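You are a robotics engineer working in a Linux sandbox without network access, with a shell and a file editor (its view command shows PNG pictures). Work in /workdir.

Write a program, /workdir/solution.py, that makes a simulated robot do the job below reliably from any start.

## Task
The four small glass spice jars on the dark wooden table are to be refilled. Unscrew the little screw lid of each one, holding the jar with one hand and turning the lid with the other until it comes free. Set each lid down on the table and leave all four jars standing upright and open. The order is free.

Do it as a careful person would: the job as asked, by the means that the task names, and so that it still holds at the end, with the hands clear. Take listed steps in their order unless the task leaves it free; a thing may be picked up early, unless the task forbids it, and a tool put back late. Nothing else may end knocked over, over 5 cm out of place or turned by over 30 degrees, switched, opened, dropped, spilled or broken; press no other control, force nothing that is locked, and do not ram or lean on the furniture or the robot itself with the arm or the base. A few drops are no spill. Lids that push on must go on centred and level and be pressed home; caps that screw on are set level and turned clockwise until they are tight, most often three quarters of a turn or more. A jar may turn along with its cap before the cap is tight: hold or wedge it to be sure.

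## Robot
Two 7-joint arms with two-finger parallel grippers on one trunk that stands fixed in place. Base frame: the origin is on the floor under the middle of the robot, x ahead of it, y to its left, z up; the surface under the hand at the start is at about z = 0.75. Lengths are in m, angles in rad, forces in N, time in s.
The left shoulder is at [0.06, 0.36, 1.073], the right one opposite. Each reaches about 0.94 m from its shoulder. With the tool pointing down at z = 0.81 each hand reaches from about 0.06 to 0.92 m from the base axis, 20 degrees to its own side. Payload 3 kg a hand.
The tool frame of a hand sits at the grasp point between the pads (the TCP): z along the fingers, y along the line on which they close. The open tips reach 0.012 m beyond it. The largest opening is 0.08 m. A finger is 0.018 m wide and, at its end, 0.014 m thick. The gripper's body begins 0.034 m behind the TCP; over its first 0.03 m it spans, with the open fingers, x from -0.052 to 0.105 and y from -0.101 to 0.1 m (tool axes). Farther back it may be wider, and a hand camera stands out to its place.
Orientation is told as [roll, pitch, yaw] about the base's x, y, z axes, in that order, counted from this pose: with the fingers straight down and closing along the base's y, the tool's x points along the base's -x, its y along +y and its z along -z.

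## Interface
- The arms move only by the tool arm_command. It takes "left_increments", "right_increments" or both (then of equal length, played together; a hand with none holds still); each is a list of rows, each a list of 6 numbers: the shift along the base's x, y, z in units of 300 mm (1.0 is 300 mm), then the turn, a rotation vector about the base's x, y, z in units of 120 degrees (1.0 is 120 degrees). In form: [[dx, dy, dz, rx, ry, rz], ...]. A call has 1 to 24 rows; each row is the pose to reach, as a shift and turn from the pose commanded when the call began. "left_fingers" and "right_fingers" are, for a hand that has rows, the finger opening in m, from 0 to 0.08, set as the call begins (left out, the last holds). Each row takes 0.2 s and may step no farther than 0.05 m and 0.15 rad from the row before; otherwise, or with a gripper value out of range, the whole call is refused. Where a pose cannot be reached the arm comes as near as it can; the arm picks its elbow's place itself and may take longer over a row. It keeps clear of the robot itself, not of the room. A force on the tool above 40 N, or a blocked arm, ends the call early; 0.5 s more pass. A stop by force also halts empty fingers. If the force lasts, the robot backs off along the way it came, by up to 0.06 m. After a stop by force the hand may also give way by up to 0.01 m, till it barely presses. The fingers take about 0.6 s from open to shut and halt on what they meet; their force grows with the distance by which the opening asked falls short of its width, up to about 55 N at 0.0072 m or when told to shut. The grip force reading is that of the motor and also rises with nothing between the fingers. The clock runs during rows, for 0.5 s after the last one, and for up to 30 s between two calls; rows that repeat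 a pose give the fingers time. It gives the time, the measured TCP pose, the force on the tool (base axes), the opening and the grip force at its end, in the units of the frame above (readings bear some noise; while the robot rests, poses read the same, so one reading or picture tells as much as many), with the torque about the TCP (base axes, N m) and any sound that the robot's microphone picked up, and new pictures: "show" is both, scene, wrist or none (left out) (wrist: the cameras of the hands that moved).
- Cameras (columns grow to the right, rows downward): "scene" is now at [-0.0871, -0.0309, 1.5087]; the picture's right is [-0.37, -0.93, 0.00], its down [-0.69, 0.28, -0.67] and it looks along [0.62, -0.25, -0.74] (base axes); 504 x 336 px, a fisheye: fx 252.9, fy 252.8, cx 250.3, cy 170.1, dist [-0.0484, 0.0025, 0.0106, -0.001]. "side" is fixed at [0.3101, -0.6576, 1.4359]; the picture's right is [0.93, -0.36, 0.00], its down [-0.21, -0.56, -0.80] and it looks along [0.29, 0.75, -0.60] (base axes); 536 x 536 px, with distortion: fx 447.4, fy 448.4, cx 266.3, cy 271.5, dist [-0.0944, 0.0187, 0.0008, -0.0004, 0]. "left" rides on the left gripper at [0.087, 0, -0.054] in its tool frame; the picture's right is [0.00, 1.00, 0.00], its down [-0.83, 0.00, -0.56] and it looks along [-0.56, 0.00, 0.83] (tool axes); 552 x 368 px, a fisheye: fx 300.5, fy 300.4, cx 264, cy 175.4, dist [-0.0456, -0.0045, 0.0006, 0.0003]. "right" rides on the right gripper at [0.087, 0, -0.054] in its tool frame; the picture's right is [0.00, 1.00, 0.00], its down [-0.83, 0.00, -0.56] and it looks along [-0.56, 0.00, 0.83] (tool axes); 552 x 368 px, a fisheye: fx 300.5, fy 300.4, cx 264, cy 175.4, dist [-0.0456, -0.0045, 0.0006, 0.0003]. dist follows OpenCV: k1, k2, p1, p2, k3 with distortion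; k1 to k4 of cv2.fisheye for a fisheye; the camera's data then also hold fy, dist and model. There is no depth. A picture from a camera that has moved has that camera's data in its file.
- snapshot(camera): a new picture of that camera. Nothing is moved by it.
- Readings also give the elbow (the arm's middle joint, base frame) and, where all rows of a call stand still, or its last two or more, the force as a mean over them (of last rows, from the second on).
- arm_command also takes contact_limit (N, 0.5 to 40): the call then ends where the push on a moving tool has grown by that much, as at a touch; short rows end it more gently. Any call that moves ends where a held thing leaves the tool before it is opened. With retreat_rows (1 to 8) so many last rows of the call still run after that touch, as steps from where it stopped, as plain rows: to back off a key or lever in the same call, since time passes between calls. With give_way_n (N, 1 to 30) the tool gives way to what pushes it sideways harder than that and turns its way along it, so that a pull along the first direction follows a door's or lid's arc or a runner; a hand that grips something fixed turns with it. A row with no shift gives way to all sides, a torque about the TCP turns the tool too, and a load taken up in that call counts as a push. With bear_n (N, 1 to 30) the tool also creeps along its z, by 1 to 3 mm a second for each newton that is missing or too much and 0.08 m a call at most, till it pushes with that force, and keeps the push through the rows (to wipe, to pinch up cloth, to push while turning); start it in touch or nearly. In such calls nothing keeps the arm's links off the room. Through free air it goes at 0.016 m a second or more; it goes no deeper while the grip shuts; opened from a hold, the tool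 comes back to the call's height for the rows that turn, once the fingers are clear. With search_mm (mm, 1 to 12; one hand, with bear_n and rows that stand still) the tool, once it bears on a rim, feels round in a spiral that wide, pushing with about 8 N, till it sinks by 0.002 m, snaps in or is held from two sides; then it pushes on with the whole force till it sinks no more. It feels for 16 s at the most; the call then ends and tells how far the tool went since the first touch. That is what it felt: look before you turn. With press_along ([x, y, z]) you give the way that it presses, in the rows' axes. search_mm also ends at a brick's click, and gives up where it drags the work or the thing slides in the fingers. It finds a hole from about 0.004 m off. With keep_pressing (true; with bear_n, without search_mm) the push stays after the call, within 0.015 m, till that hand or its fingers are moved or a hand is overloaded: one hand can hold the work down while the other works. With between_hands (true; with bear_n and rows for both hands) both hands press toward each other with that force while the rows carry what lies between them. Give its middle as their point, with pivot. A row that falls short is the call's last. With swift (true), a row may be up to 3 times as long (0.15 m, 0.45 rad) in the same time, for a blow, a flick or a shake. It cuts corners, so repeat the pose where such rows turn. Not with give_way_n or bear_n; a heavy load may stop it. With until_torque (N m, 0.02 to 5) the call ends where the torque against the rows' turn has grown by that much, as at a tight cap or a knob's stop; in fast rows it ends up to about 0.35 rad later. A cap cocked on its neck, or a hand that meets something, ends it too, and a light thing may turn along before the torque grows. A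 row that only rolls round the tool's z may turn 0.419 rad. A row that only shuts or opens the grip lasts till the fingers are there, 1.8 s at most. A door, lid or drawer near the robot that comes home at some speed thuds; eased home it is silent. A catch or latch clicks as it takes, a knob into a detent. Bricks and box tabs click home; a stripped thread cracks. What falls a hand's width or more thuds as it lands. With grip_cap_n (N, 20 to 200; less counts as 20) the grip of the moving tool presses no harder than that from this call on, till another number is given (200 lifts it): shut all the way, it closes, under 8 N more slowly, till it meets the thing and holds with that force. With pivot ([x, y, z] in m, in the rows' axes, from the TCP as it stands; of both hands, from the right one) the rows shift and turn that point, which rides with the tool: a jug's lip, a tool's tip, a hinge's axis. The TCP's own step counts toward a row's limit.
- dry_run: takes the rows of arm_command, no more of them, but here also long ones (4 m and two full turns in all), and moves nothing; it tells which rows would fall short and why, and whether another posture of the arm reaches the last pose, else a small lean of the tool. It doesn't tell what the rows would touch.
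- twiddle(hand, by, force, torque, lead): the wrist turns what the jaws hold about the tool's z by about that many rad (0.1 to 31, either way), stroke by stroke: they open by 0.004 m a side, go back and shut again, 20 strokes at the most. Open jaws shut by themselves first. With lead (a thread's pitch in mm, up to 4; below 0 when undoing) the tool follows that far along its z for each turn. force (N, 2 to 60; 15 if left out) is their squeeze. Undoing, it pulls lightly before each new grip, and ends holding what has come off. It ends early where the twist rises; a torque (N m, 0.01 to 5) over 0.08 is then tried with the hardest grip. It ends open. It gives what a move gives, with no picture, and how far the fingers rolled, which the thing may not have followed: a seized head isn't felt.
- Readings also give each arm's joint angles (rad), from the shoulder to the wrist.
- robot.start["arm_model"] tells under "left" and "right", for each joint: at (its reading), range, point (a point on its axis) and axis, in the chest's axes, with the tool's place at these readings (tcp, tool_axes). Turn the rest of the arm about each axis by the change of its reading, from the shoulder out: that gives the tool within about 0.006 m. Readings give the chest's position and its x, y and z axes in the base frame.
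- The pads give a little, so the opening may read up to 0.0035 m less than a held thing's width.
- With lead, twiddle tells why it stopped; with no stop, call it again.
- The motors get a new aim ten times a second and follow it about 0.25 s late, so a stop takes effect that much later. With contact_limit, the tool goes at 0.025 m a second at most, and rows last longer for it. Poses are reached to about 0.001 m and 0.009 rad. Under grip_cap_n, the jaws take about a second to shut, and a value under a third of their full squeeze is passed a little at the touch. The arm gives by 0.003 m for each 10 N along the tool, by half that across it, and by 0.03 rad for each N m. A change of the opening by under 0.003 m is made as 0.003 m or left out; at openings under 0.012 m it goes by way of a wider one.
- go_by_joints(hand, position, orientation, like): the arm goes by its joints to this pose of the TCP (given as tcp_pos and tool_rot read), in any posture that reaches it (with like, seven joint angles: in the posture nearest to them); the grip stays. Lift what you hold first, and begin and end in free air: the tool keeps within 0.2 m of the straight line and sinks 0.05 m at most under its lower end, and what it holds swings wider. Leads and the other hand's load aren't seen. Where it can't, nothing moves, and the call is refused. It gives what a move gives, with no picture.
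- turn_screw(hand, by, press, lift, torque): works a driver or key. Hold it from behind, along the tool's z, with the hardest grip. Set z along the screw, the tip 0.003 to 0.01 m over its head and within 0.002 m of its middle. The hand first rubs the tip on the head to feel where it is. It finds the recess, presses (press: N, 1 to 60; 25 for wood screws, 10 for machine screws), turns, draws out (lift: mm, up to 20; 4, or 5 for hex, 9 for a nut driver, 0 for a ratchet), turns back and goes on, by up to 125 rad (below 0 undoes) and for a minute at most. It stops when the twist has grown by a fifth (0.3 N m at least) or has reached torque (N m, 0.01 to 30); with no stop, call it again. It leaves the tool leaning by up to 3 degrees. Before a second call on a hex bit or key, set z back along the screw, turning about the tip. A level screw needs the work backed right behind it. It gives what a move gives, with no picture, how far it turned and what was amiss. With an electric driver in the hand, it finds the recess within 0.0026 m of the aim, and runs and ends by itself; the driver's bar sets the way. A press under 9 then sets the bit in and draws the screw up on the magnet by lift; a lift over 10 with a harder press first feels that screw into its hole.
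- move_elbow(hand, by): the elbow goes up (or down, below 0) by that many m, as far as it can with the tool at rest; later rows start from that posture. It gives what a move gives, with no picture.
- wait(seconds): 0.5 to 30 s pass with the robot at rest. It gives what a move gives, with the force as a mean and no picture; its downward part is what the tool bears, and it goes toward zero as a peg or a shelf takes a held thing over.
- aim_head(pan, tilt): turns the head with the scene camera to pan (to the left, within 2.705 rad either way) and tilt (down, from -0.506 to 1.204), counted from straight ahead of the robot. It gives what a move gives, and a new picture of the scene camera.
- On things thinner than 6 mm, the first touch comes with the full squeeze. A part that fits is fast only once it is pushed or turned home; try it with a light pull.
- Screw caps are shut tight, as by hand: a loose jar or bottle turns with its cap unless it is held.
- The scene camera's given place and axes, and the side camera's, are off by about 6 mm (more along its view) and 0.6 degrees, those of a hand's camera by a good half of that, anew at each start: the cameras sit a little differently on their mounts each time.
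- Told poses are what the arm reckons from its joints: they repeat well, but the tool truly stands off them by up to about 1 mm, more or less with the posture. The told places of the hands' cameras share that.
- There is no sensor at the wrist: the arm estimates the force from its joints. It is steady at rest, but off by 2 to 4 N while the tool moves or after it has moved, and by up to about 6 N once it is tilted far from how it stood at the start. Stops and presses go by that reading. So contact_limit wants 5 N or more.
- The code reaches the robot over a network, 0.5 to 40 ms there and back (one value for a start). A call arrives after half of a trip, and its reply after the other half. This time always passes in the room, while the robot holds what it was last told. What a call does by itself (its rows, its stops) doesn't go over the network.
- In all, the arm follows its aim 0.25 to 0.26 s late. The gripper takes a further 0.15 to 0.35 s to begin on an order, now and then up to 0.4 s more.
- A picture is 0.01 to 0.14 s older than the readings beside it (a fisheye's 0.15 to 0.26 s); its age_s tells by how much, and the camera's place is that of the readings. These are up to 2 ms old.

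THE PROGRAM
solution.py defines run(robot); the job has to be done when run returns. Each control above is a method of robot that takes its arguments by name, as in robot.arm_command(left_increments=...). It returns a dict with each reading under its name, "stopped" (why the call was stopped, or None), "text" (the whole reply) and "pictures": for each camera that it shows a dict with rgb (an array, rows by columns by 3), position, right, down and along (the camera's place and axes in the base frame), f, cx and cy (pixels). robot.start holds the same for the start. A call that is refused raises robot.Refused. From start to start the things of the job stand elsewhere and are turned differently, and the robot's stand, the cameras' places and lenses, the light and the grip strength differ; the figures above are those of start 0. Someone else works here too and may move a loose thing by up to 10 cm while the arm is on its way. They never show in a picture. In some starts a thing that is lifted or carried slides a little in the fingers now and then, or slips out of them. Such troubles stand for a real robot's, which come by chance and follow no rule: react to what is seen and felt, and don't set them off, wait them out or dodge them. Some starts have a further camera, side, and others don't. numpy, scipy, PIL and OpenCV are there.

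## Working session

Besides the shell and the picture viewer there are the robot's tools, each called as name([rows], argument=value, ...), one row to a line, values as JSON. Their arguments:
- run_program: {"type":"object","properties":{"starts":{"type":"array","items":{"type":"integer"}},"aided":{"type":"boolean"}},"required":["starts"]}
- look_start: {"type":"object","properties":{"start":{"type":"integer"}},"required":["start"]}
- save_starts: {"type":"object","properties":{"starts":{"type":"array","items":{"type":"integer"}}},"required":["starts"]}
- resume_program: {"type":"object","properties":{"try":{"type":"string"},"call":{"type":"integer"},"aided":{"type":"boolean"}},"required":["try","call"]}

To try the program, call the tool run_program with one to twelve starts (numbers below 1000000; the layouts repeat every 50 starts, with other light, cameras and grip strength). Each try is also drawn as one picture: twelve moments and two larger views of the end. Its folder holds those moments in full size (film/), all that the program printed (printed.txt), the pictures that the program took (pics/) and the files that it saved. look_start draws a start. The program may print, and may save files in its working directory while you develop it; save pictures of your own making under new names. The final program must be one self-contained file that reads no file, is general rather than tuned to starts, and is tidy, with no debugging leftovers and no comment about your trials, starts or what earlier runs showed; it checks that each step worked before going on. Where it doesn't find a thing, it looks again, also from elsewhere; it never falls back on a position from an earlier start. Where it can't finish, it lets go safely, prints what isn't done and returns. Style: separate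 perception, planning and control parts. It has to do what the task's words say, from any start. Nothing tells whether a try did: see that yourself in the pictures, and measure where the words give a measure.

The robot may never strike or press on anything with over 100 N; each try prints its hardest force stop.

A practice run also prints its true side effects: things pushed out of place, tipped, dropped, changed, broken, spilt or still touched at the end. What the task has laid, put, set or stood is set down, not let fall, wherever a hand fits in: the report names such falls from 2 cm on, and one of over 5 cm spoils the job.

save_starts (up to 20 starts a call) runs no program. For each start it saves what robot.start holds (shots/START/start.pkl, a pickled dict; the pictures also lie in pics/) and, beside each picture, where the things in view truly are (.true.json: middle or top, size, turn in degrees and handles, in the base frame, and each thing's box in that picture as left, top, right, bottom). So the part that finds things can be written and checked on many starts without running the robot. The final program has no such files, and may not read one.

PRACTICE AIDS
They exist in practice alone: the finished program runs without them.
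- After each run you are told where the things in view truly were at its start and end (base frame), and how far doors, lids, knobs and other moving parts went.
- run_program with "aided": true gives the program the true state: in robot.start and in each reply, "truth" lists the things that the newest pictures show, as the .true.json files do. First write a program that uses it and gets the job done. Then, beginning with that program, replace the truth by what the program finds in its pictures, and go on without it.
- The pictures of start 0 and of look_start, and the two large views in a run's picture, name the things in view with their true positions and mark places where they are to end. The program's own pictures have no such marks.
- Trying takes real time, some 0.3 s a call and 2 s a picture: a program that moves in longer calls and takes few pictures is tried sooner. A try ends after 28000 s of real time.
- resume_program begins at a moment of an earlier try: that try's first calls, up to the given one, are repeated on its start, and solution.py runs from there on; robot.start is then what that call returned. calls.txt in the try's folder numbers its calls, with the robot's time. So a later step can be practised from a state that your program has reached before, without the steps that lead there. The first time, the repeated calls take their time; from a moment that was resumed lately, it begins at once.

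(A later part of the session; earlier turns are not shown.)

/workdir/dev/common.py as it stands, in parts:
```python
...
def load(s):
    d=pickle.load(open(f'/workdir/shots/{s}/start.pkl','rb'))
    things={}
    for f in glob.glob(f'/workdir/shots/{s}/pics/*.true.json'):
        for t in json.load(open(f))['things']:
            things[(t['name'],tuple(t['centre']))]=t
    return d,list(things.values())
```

View /workdir/dev/m_side.png

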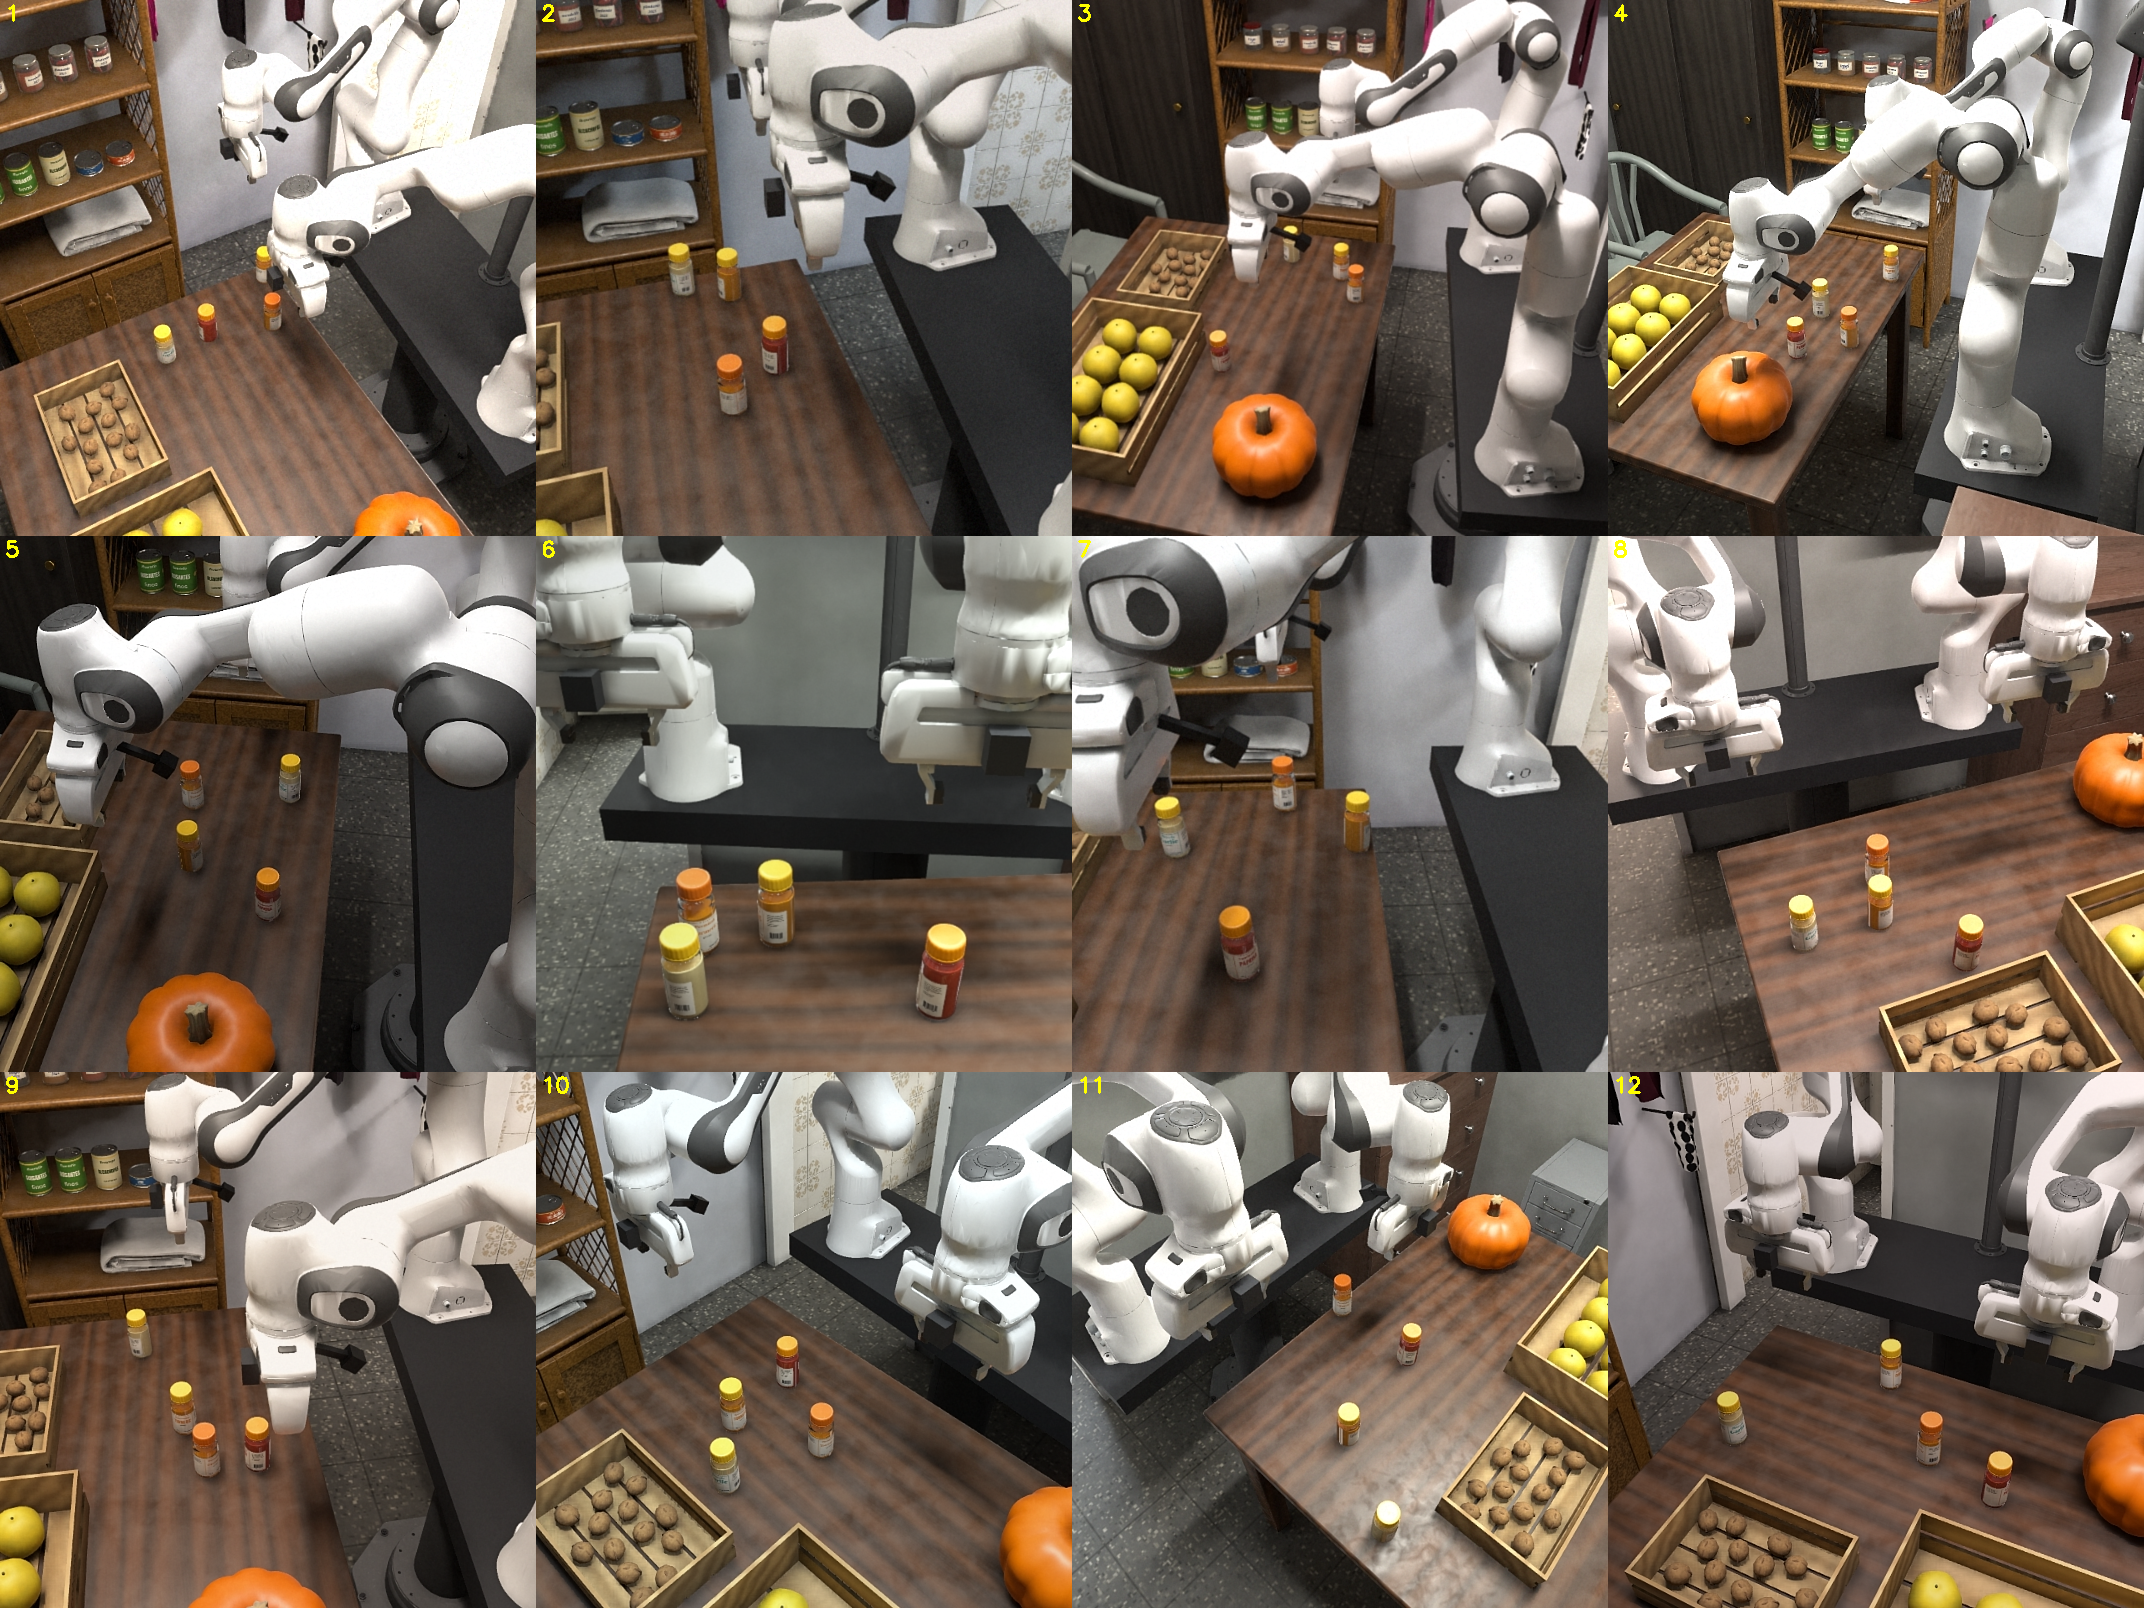

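View /workdir/dev/m_scene.png

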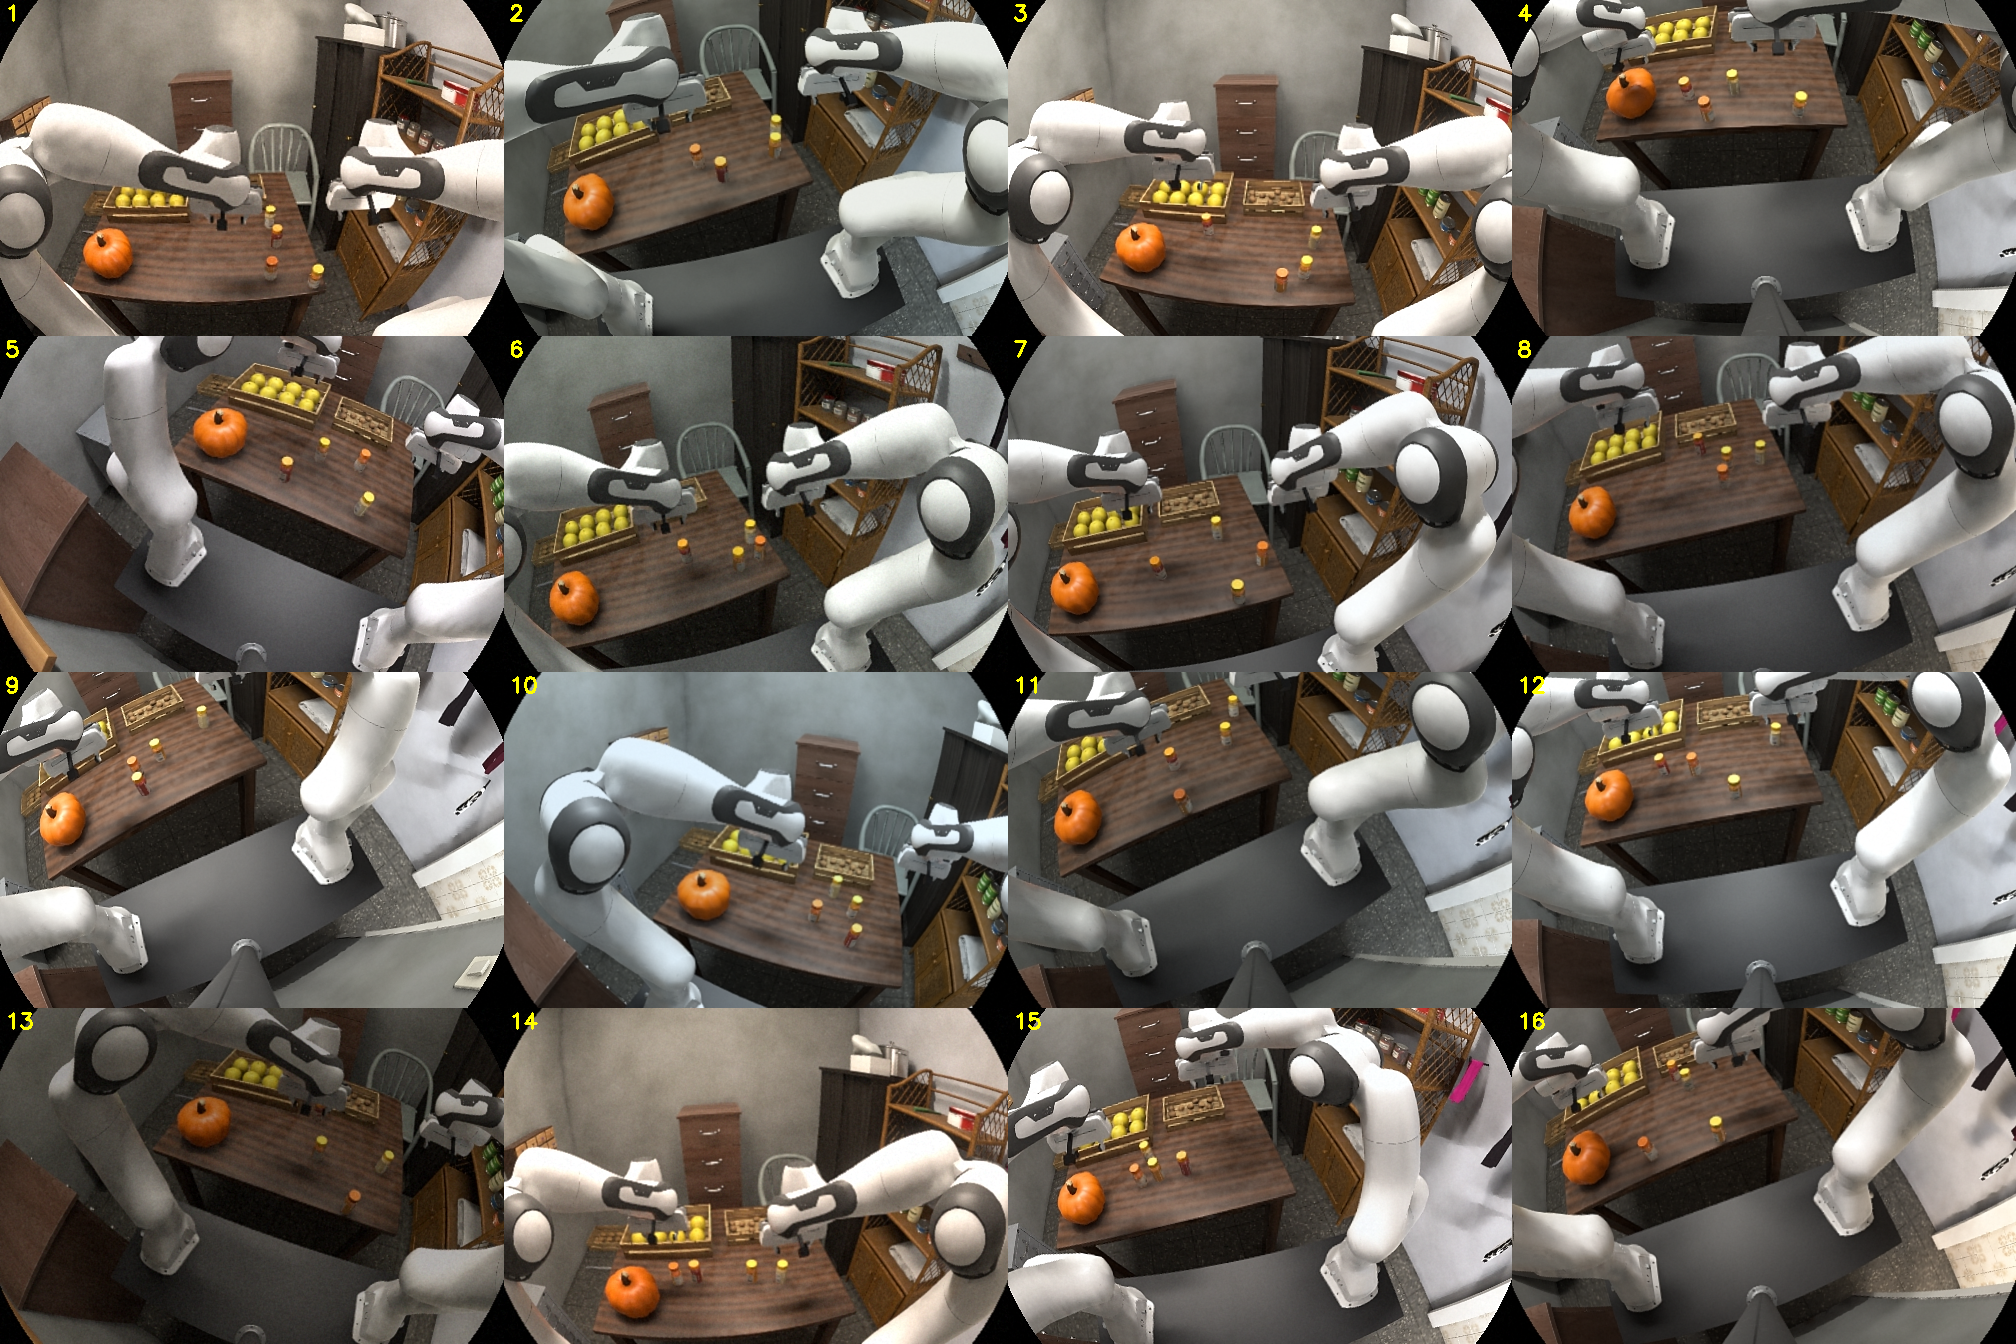

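View /workdir/dev/m_left.png

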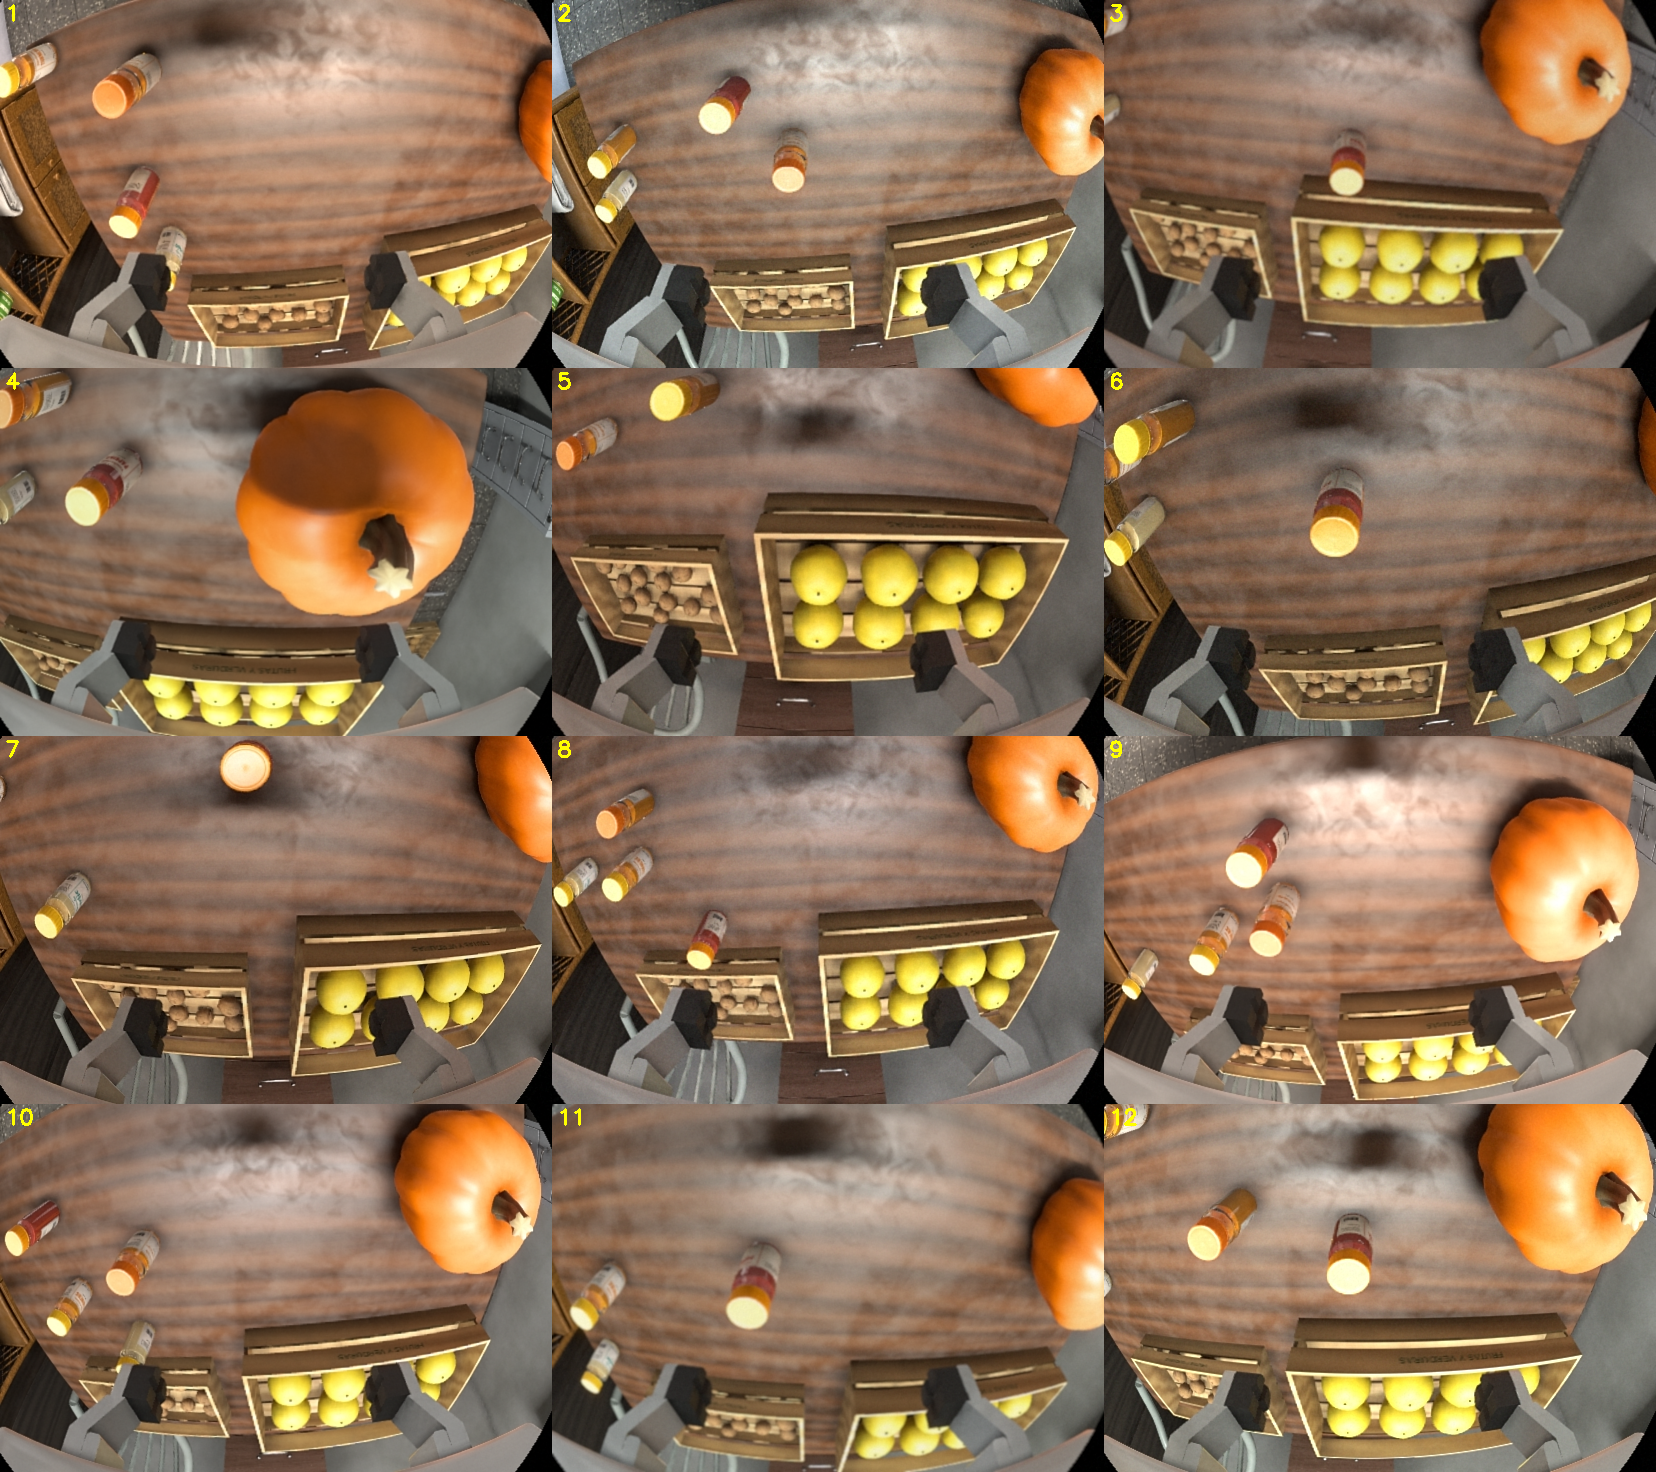

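```bash
cd /workdir/dev; cat > base.py <<'E'
import numpy as np, pickle
from scipy.spatial.transform import Rotation as Rot
R0=np.diag([-1.,1.,-1.])
def Rz(a): return Rot.from_rotvec([0,0,a]).as_matrix()
def Ry(a): return Rot.from_rotvec([0,a,0]).as_matrix()
def ori(az,tilt,roll=0.): return Rz(np.radians(az))@Ry(-np.radians(tilt))@R0@Rz(np.radians(roll))
def rpy2R(r): return Rot.from_euler('xyz',r).as_matrix()@R0
def R2rpy(R): return Rot.from_matrix(R@R0.T).as_euler('xyz').tolist()
class B:
    def __init__(s,robot): s.r=robot; s.st=robot.start
    def up(s,rep,show=False):
        s.st={**s.st,**rep}
        if show or rep.get('stopped'): print(rep['text'])
        return rep
    def pose(s,h): return np.array(s.st[h+'_tcp_pos']),rpy2R(s.st[h+'_tool_rot'])
    def rows(s,h,p,R,step=0.04,astep=0.12):
        p0,Ra=s.pose(h); d=np.array(p)-p0; w=Rot.from_matrix(R@Ra.T).as_rotvec()
        n=int(max(1,np.ceil(np.linalg.norm(d)/step),np.ceil(np.linalg.norm(w)/astep)))
        return n,d,w
    def go(s,h,p,R=None,fingers=None,step=0.04,astep=0.12,verbose=False,**kw):
        if R is None: R=s.pose(h)[1]
        for _ in range(6):
            n,d,w=s.rows(h,p,R,step,astep)
            rows=[np.r_[d*k/n/0.3,w*k/n/np.radians(120)].tolist() for k in range(1,min(n,24)+1)]
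            a={h+'_increments':rows,**kw}
            if fingers is not None: a[h+'_fingers']=fingers
            rep=s.up(s.r.arm_command(**a),verbose)
            if n<=24 or rep['stopped']: break
        return rep
    def grip(s,h,w,n=1,verbose=False,**kw):
        return s.up(s.r.arm_command(**{h+'_increments':[[0]*6]*n,h+'_fingers':w},**kw),verbose)
    def brief(s,h):
        return f"t={s.st['time']:.1f} {h} p={s.st[h+'_tcp_pos']} r={s.st[h+'_tool_rot']} F={s.st[h+'_force']} T={s.st[h+'_ft_torque']} w={s.st[h+'_gripper_width']} g={s.st[h+'_grasp_force']} q={s.st[h+'_joint angles']}"
E
cat > e1.py <<'E'
def run(robot):
    b=B(robot)
    import os; print(os.getcwd(), os.path.exists('/workdir/dev'), [m for m in dir(robot) if not m.startswith('_')])
    b.go('left',[0.5,0.16,1.12],ori(-90,56),verbose=True)
    b.go('right',[0.5,-0.10,0.96],ori(0,0),verbose=True)
    for az in (0,45,90,-45,-90):
        b.go('right',[0.5,-0.10,0.96],ori(az,0))
        print(b.brief('right'))
        r=robot.snapshot(camera='left'); print(r['text'])
    b.go('right',[0.5,-0.12,1.04],ori(90,90),verbose=True)
    robot.snapshot(camera='left'); robot.snapshot(camera='side')
    print(robot.dry_run(right_increments=[[0,0.5,0,0,0,0],[0,0.8,0,0,0,0],[0,1.0,0,0,0,0]]))
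    print(robot.dry_run(right_increments=[[1,0,0,0,0,0],[2,0,0,0,0,0]]))
E
cat base.py e1.py > ../solution.py
```

```text
(no output)
```

run_program(starts=[6], aided=true)

```text
start 6: the program ran to its end; ended at 26 s after 18 calls; force stops 0; side effects: none; picture: runs/003_start6/film.png
truly, at the start (base frame, m): spice jar middle [0.478, -0.248, 0.8], turned 129.0 degrees; spice jar middle [0.455, -0.158, 0.8], turned 0.0 degrees; spice jar middle [0.553, 0.025, 0.8], turned -32.0 degrees; spice jar middle [0.571, -0.242, 0.8], turned -5.0 degrees; lid middle [0.553, 0.025, 0.844], turned -32.0 degrees; lid middle [0.478, -0.248, 0.844], turned 129.0 degrees; lid middle [0.571, -0.242, 0.844], turned -5.0 degrees; lid middle [0.455, -0.158, 0.844], turned 0.0 degrees; walnut middle [0.831, 0.044, 0.772], turned -91.0 degrees; walnut middle [0.839, -0.038, 0.771], turned -173.0 degrees; walnut middle [0.872, 0.047, 0.771], turned -164.0 degrees; walnut middle [0.872, -0.004, 0.771], turned 35.0 degrees; quince middle [0.796, 0.299, 0.795], turned -166.0 degrees; walnut middle [0.884, 0.138, 0.772], turned 75.0 degrees; walnut crate middle [0.894, 0.033, 0.785], turned -83.0 degrees
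truly, at the end (base frame, m): spice jar middle [0.478, -0.248, 0.8], turned 129.0 degrees; spice jar middle [0.455, -0.158, 0.8], turned 0.0 degrees; spice jar middle [0.553, 0.025, 0.8], turned -32.0 degrees; spice jar middle [0.571, -0.242, 0.8], turned -5.0 degrees; lid middle [0.455, -0.158, 0.844], turned 0.0 degrees; lid middle [0.478, -0.248, 0.844], turned 129.0 degrees; lid middle [0.571, -0.242, 0.844], turned -5.0 degrees; lid middle [0.553, 0.025, 0.844], turned -32.0 degrees; walnut middle [0.839, -0.038, 0.771], turned -173.0 degrees; walnut middle [0.857, -0.083, 0.771], turned 36.0 degrees
[0.039, 0.039, 0.018], 'yaw': 0.0, 'tilt': 0, 'foot_top_z': [0.835, 0.853]}, {'name': 'lid', 'centre': [0.478, -0.248, 0.844], 'size': [0.039, 0.039, 0.018], 'yaw': 129.0, 'tilt': 0, 'foot_top_z': [0.835, 0.853]}, {'name': 'lid', 'centre': [0.571, -0.242, 0.844], 'size': [0.039, 0.039, 0.018], 'yaw': -5.0, 'tilt': 0, 'foot_top_z': [0.835, 0.853]}, {'name': 'lid', 'centre': [0.553, 0.025, 0.844], 'size': [0.039, 0.039, 0.018], 'yaw': -32.0, 'tilt': 0, 'foot_top_z': [0.835, 0.853]}, {'name': 'walnut', 'centre': [0.839, -0.038, 0.771], 'size': [0.035, 0.03, 0.029], 'yaw': -173.0, 'tilt': 0, 'foot_top_z': [0.756, 0.785]}, {'name': 'walnut', 'centre': [0.857, -0.083, 0.771], 'size': [0.037, 0.032, 0.031], 'yaw': 36.0, 'tilt': 0, 'foot_top_z': [0.756, 0.787]}], 'pictures': {}}
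{'stopped': None, 'text': 'right hand would fall short: row 2 (row 2: the arm is stretched; short by 0.236 m and 0.0 rad; no clear posture reaches the last pose from here)', 'right hand would fall short': 'row 2 (row 2: the arm is stretched; short by 0.236 m and 0.0 rad; no clear posture reaches the last pose from here)', 'truth': [{'name': 'spice jar', 'centre': [0.478, -0.248, 0.8], 'size': [0.043, 0.043, 0.1], 'yaw': 129.0, 'tilt': 0, 'foot_top_z': [0.75, 0.85]}, {'name': 'spice jar', 'centre': [0.455, -0.158, 0.8], 'size': [0.043, 0.043, 0.1], 'yaw': 0.0, 'tilt': 0, 'foot_top_z': [0.75, 0.85]}, {'name': 'spice jar', 'centre': [0.553, 0.025, 0.8], 'size': [0.043, 0.043, 0.1], 'yaw': -32.0, 'tilt': 0, 'foot_top_z': [0.75, 0.85]}, {'name': 'spice jar', 'centre': [0.571, -0.242, 0.8], 'size': [0.043, 0.043, 0.1], 'yaw': -5.0, 'tilt': 0, 'foot_top_z': [0.75, 0.85]}, {'name': 'lid', 'centre': [0.455, -0.158, 0.844], 'size': [0.039, 0.039, 0.018], 'yaw': 0.0, 'tilt': 0, 'foot_top_z': [0.835, 0.853]}, {'name': 'lid', 'centre': [0.478, -0.248, 0.844], 'size': [0.039, 0.039, 0.018], 'yaw': 129.0, 'tilt': 0, 'foot_top_z': [0.835, 0.853]}, {'name': 'lid', 'centre': [0.571, -0.242, 0.844], 'size': [0.039, 0.039, 0.018], 'yaw': -5.0, 'tilt': 0, 'foot_top_z': [0.835, 0.853]}, {'name': 'lid', 'centre': [0.553, 0.025, 0.844], 'size': [0.039, 0.039, 0.018], 'yaw': -32.0, 'tilt': 0, 'foot_top_z': [0.835, 0.853]}, {'name': 'walnut', 'centre': [0.839, -0.038, 0.771], 'size': [0.035, 0.03, 0.029], 'yaw': -173.0, 'tilt': 0, 'foot_top_z': [0.756, 0.785]}, {'name': 'walnut', 'centre': [0.857, -0.083, 0.771], 'size': [0.037, 0.032, 0.031], 'yaw': 36.0, 'tilt': 0, 'foot_top_z': [0.756, 0.787]}], 'pictures': {}}
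```

```bash
cd /workdir; ls runs runs/003_start6 runs/003_start6/pics; cut -c1-400 runs/003_start6/printed.txt | grep -v '^left_\|^right_\|^chest\|^head'; cat runs/003_start6/calls.txt | cut -c1-150
```

```text
runs:
003_start6

runs/003_start6:
calls.txt
film
film.png
pics
printed.txt
solution.py

runs/003_start6/pics:
000_left.json
000_left.png
000_right.json
000_right.png
000_scene.json
000_scene.png
000_side.json
000_side.png
005_left.json
005_left.png
007_left.json
007_left.png
009_left.json
009_left.png
012_left.json
012_left.png
014_left.json
014_left.png
018_left.json
018_left.png
019_side.json
019_side.png
/workdir/runs/003_start6 True ['Refused', 'start']
time: 3.5
left joints allow a turn about the tool's z of: [1.745, -4.014]
time: 5.4
right joints allow a turn about the tool's z of: [1.396, -4.189]
t=6.1 right p=[0.5001, -0.1005, 0.9601] r=[0.0, 0.0, 0.0] F=[-1.0, 1.1, -1.6] T=[-0.38, -0.19, 0.22] w=0.0799 g=0.0 q=[0.208, 0.045, 0.326, 2.328, -0.021, 0.77, 0.548]
taken
t=8.1 right p=[0.4996, -0.0998, 0.9603] r=[0.002, 0.0, 0.791] F=[-0.7, -1.1, -2.0] T=[-0.12, -0.08, 0.16] w=0.0799 g=0.1 q=[0.19, 0.047, 0.344, 2.327, -0.021, 0.773, -0.243]
taken
t=10.0 right p=[0.5004, -0.1005, 0.9597] r=[0.002, 0.002, 1.567] F=[0.2, 0.0, -1.6] T=[-0.24, 0.02, 0.14] w=0.0799 g=0.1 q=[0.171, 0.049, 0.361, 2.325, -0.024, 0.775, -1.016]
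taken
t=14.5 right p=[0.5, -0.1006, 0.9601] r=[0.0, -0.003, -0.791] F=[-0.4, 0.0, -0.8] T=[-0.27, 0.0, 0.21] w=0.0799 g=0.1 q=[0.239, 0.045, 0.295, 2.328, -0.024, 0.768, 1.342]
taken
t=19.0 right p=[0.5002, -0.0991, 0.9596] r=[0.003, -0.002, -1.569] F=[0.2, 0.4, 0.0] T=[-0.15, 0.02, 0.19] w=0.0799 g=0.0 q=[1.993, 0.607, -1.517, 2.276, 0.752, 0.979, 1.58]
taken
time: 24.8
right joints allow a turn about the tool's z of: [4.363, -1.92]
time: 25.9
right joints allow a turn about the tool's z of: [4.538, -1.745]
{'stopped': None, 'text': 'every row is in reach', 'every row is in reach': '', 'truth': [{'name': 'spice jar', 'centre': [0.478, -0.248, 0.8], 'size': [0.043, 0.043, 0.1], 'yaw': 129.0, 'tilt': 0, 'foot_top_z': [0.75, 0.85]}, {'name': 'spice jar', 'centre': [0.455, -0.158, 0.8], 'size': [0.043, 0.043, 0.1], 'yaw': 0.0, 'tilt': 0, 'foot_top_z': [0.75, 0.85]}, {'name': 'spice jar', 'centre': [0.553
{'stopped': None, 'text': 'right hand would fall short: row 2 (row 2: the arm is stretched; short by 0.236 m and 0.0 rad; no clear posture reaches the last pose from here)', 'right hand would fall short': 'row 2 (row 2: the arm is stretched; short by 0.236 m and 0.0 rad; no clear posture reaches the last pose from here)', 'truth': [{'name': 'spice jar', 'centre': [0.478, -0.248, 0.8], 'size': [0.0
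1 3.5 s arm_command
2 5.4 s arm_command
3 6.1 s arm_command
4 6.2 s snapshot
5 8.1 s arm_command
6 8.1 s snapshot
7 10.0 s arm_command
8 10.0 s snapshot
9 14.5 s arm_command
10 14.5 s snapshot
11 19.0 s arm_command
12 19.0 s snapshot
13 24.8 s arm_command
14 25.9 s arm_command
15 25.9 s snapshot
16 25.9 s snapshot
17 25.9 s dry_run
18 25.9 s dry_run
```

```bash
cd /workdir; sed -n 1,90p runs/003_start6/printed.txt | cut -c1-200 | grep 'joint angles\|tcp_pos\|elbow\|time\|tool_rot'; cd dev; cat > camlib.py <<'E'
import numpy as np, json, cv2
def loadcam(path):
    c=json.load(open(path.replace('.png','.json'))); c['rgb']=cv2.imread(path)[...,::-1].copy(); return c
def project(c,P):
    P=np.asarray(P,float); d=P-np.array(c['position'])
    x=d@np.array(c['right']); y=d@np.array(c['down']); z=d@np.array(c['along'])
    k=c['dist']
    if c['model']=='fisheye':
        r=np.hypot(x,y)+1e-12; t=np.arctan2(r,z); td=t*(1+k[0]*t**2+k[1]*t**4+k[2]*t**6+k[3]*t**8)
        u=x/r*td; v=y/r*td
    else:
        a=x/z; b=y/z; r2=a*a+b*b; s=1+k[0]*r2+k[1]*r2**2+k[4]*r2**3
        u=a*s+2*k[2]*a*b+k[3]*(r2+2*a*a); v=b*s+k[2]*(r2+2*b*b)+2*k[3]*a*b
    return np.stack([c['cx']+c['f']*u,c['cy']+c['fy']*v],-1)
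def plane(c,o,u,v,ur,vr,res):
    U,V=np.meshgrid(np.arange(ur[0],ur[1],res),np.arange(vr[0],vr[1],res))
    P=np.array(o)+U[...,None]*np.array(u)+V[...,None]*np.array(v)
    px=project(c,P).astype(np.float32)
    return cv2.remap(c['rgb'],px[...,0],px[...,1],cv2.INTER_CUBIC)
def grid(im,ur,vr,res,step=0.02):
    im=im.copy()
    for a in np.arange(np.ceil(ur[0]/step)*step,ur[1],step):
        i=int(round((a-ur[0])/res)); im[::3,min(i,im.shape[1]-1)]=(0,255,255); cv2.putText(im,f'{a*1000:.0f}',(i-10,12),0,0.35,(255,0,0),1)
    for a in np.arange(np.ceil(vr[0]/step)*step,vr[1],step):
        i=int(round((a-vr[0])/res)); im[min(i,im.shape[0]-1),::3]=(0,255,255); cv2.putText(im,f'{a*1000:.0f}',(0,i+4),0,0.35,(255,0,0),1)
    return im
E
python3 -c "
from camlib import *
ims=[]
for n,o in (('005',[0.5001,-0.1005,0.9601]),('009',[0.5004,-0.1005,0.9597]),('014',[0.5002,-0.0991,0.9596])):
    c=loadcam(f'../runs/003_start6/pics/{n}_left.png'); print(c['position'],c['along'])
    ur=(-0.14,0.14); vr=(-0.28,0.03)
    ims.append(grid(plane(c,o,[-1,0,0],[0,0,-1],ur,vr,0.0005),ur,vr,0.0005))
cv2.imwrite('t.png',np.hstack(ims)[...,::-1])
"
```

```text
time: 3.5
left_tcp_pos: [0.4998, 0.1595, 1.1199]
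left_tool_rot: [0.01, -0.981, -1.587]
left_joint angles: [0.649, -0.312, -0.469, 2.419, 0.997, 1.054, -1.943]
left_elbow: [0.0612, 0.406, 1.3957]
right_tcp_pos: [0.4346, -0.3374, 1.0084]
right_tool_rot: [0.0, 0.0, 0.0]
right_joint angles: [0.028, -0.45, 0.033, 2.702, 0.019, 0.888, 0.045]
right_elbow: [-0.0031, -0.359, 1.3931]
time: 5.4
left_tcp_pos: [0.4997, 0.1595, 1.1201]
left_tool_rot: [0.009, -0.981, -1.581]
left_joint angles: [0.649, -0.314, -0.468, 2.419, 0.997, 1.051, -1.939]
left_elbow: [0.0612, 0.406, 1.3957]
right_tcp_pos: [0.4996, -0.0991, 0.9603]
right_tool_rot: [-0.003, 0.002, 0.0]
right_joint angles: [0.209, 0.047, 0.328, 2.325, -0.024, 0.775, 0.553]
right_elbow: [0.1461, -0.3149, 1.3848]
time: 24.8
left_tcp_pos: [0.4998, 0.1596, 1.1201]
left_tool_rot: [0.009, -0.981, -1.581]
left_joint angles: [0.649, -0.314, -0.468, 2.419, 0.997, 1.051, -1.939]
left_elbow: [0.0612, 0.406, 1.3957]
right_tcp_pos: [0.499, -0.1179, 1.0309]
right_tool_rot: [1.454, -1.332, -0.138]
right_joint angles: [1.766, 0.965, -1.613, 2.69, 2.463, 2.063, -1.951]
right_elbow: [0.0909, -0.091, 1.2559]
time: 25.9
left_tcp_pos: [0.4998, 0.1596, 1.1201]
left_tool_rot: [0.009, -0.981, -1.581]
left_joint angles: [0.649, -0.314, -0.468, 2.419, 0.997, 1.051, -1.939]
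left_elbow: [0.0612, 0.406, 1.3957]
right_tcp_pos: [0.5004, -0.1206, 1.0404]
right_tool_rot: [1.021, -1.565, 0.555]
right_joint angles: [1.539, 1.072, -1.562, 2.534, 2.349, 2.4, -2.197]
[0.5007, 0.252, 1.0793] [-0.0051, -1.0, 0.0076]
[0.5006, 0.2522, 1.0793] [-0.0049, -1.0, 0.0076]
[0.5007, 0.2521, 1.0793] [-0.005, -1.0, 0.0074]
```

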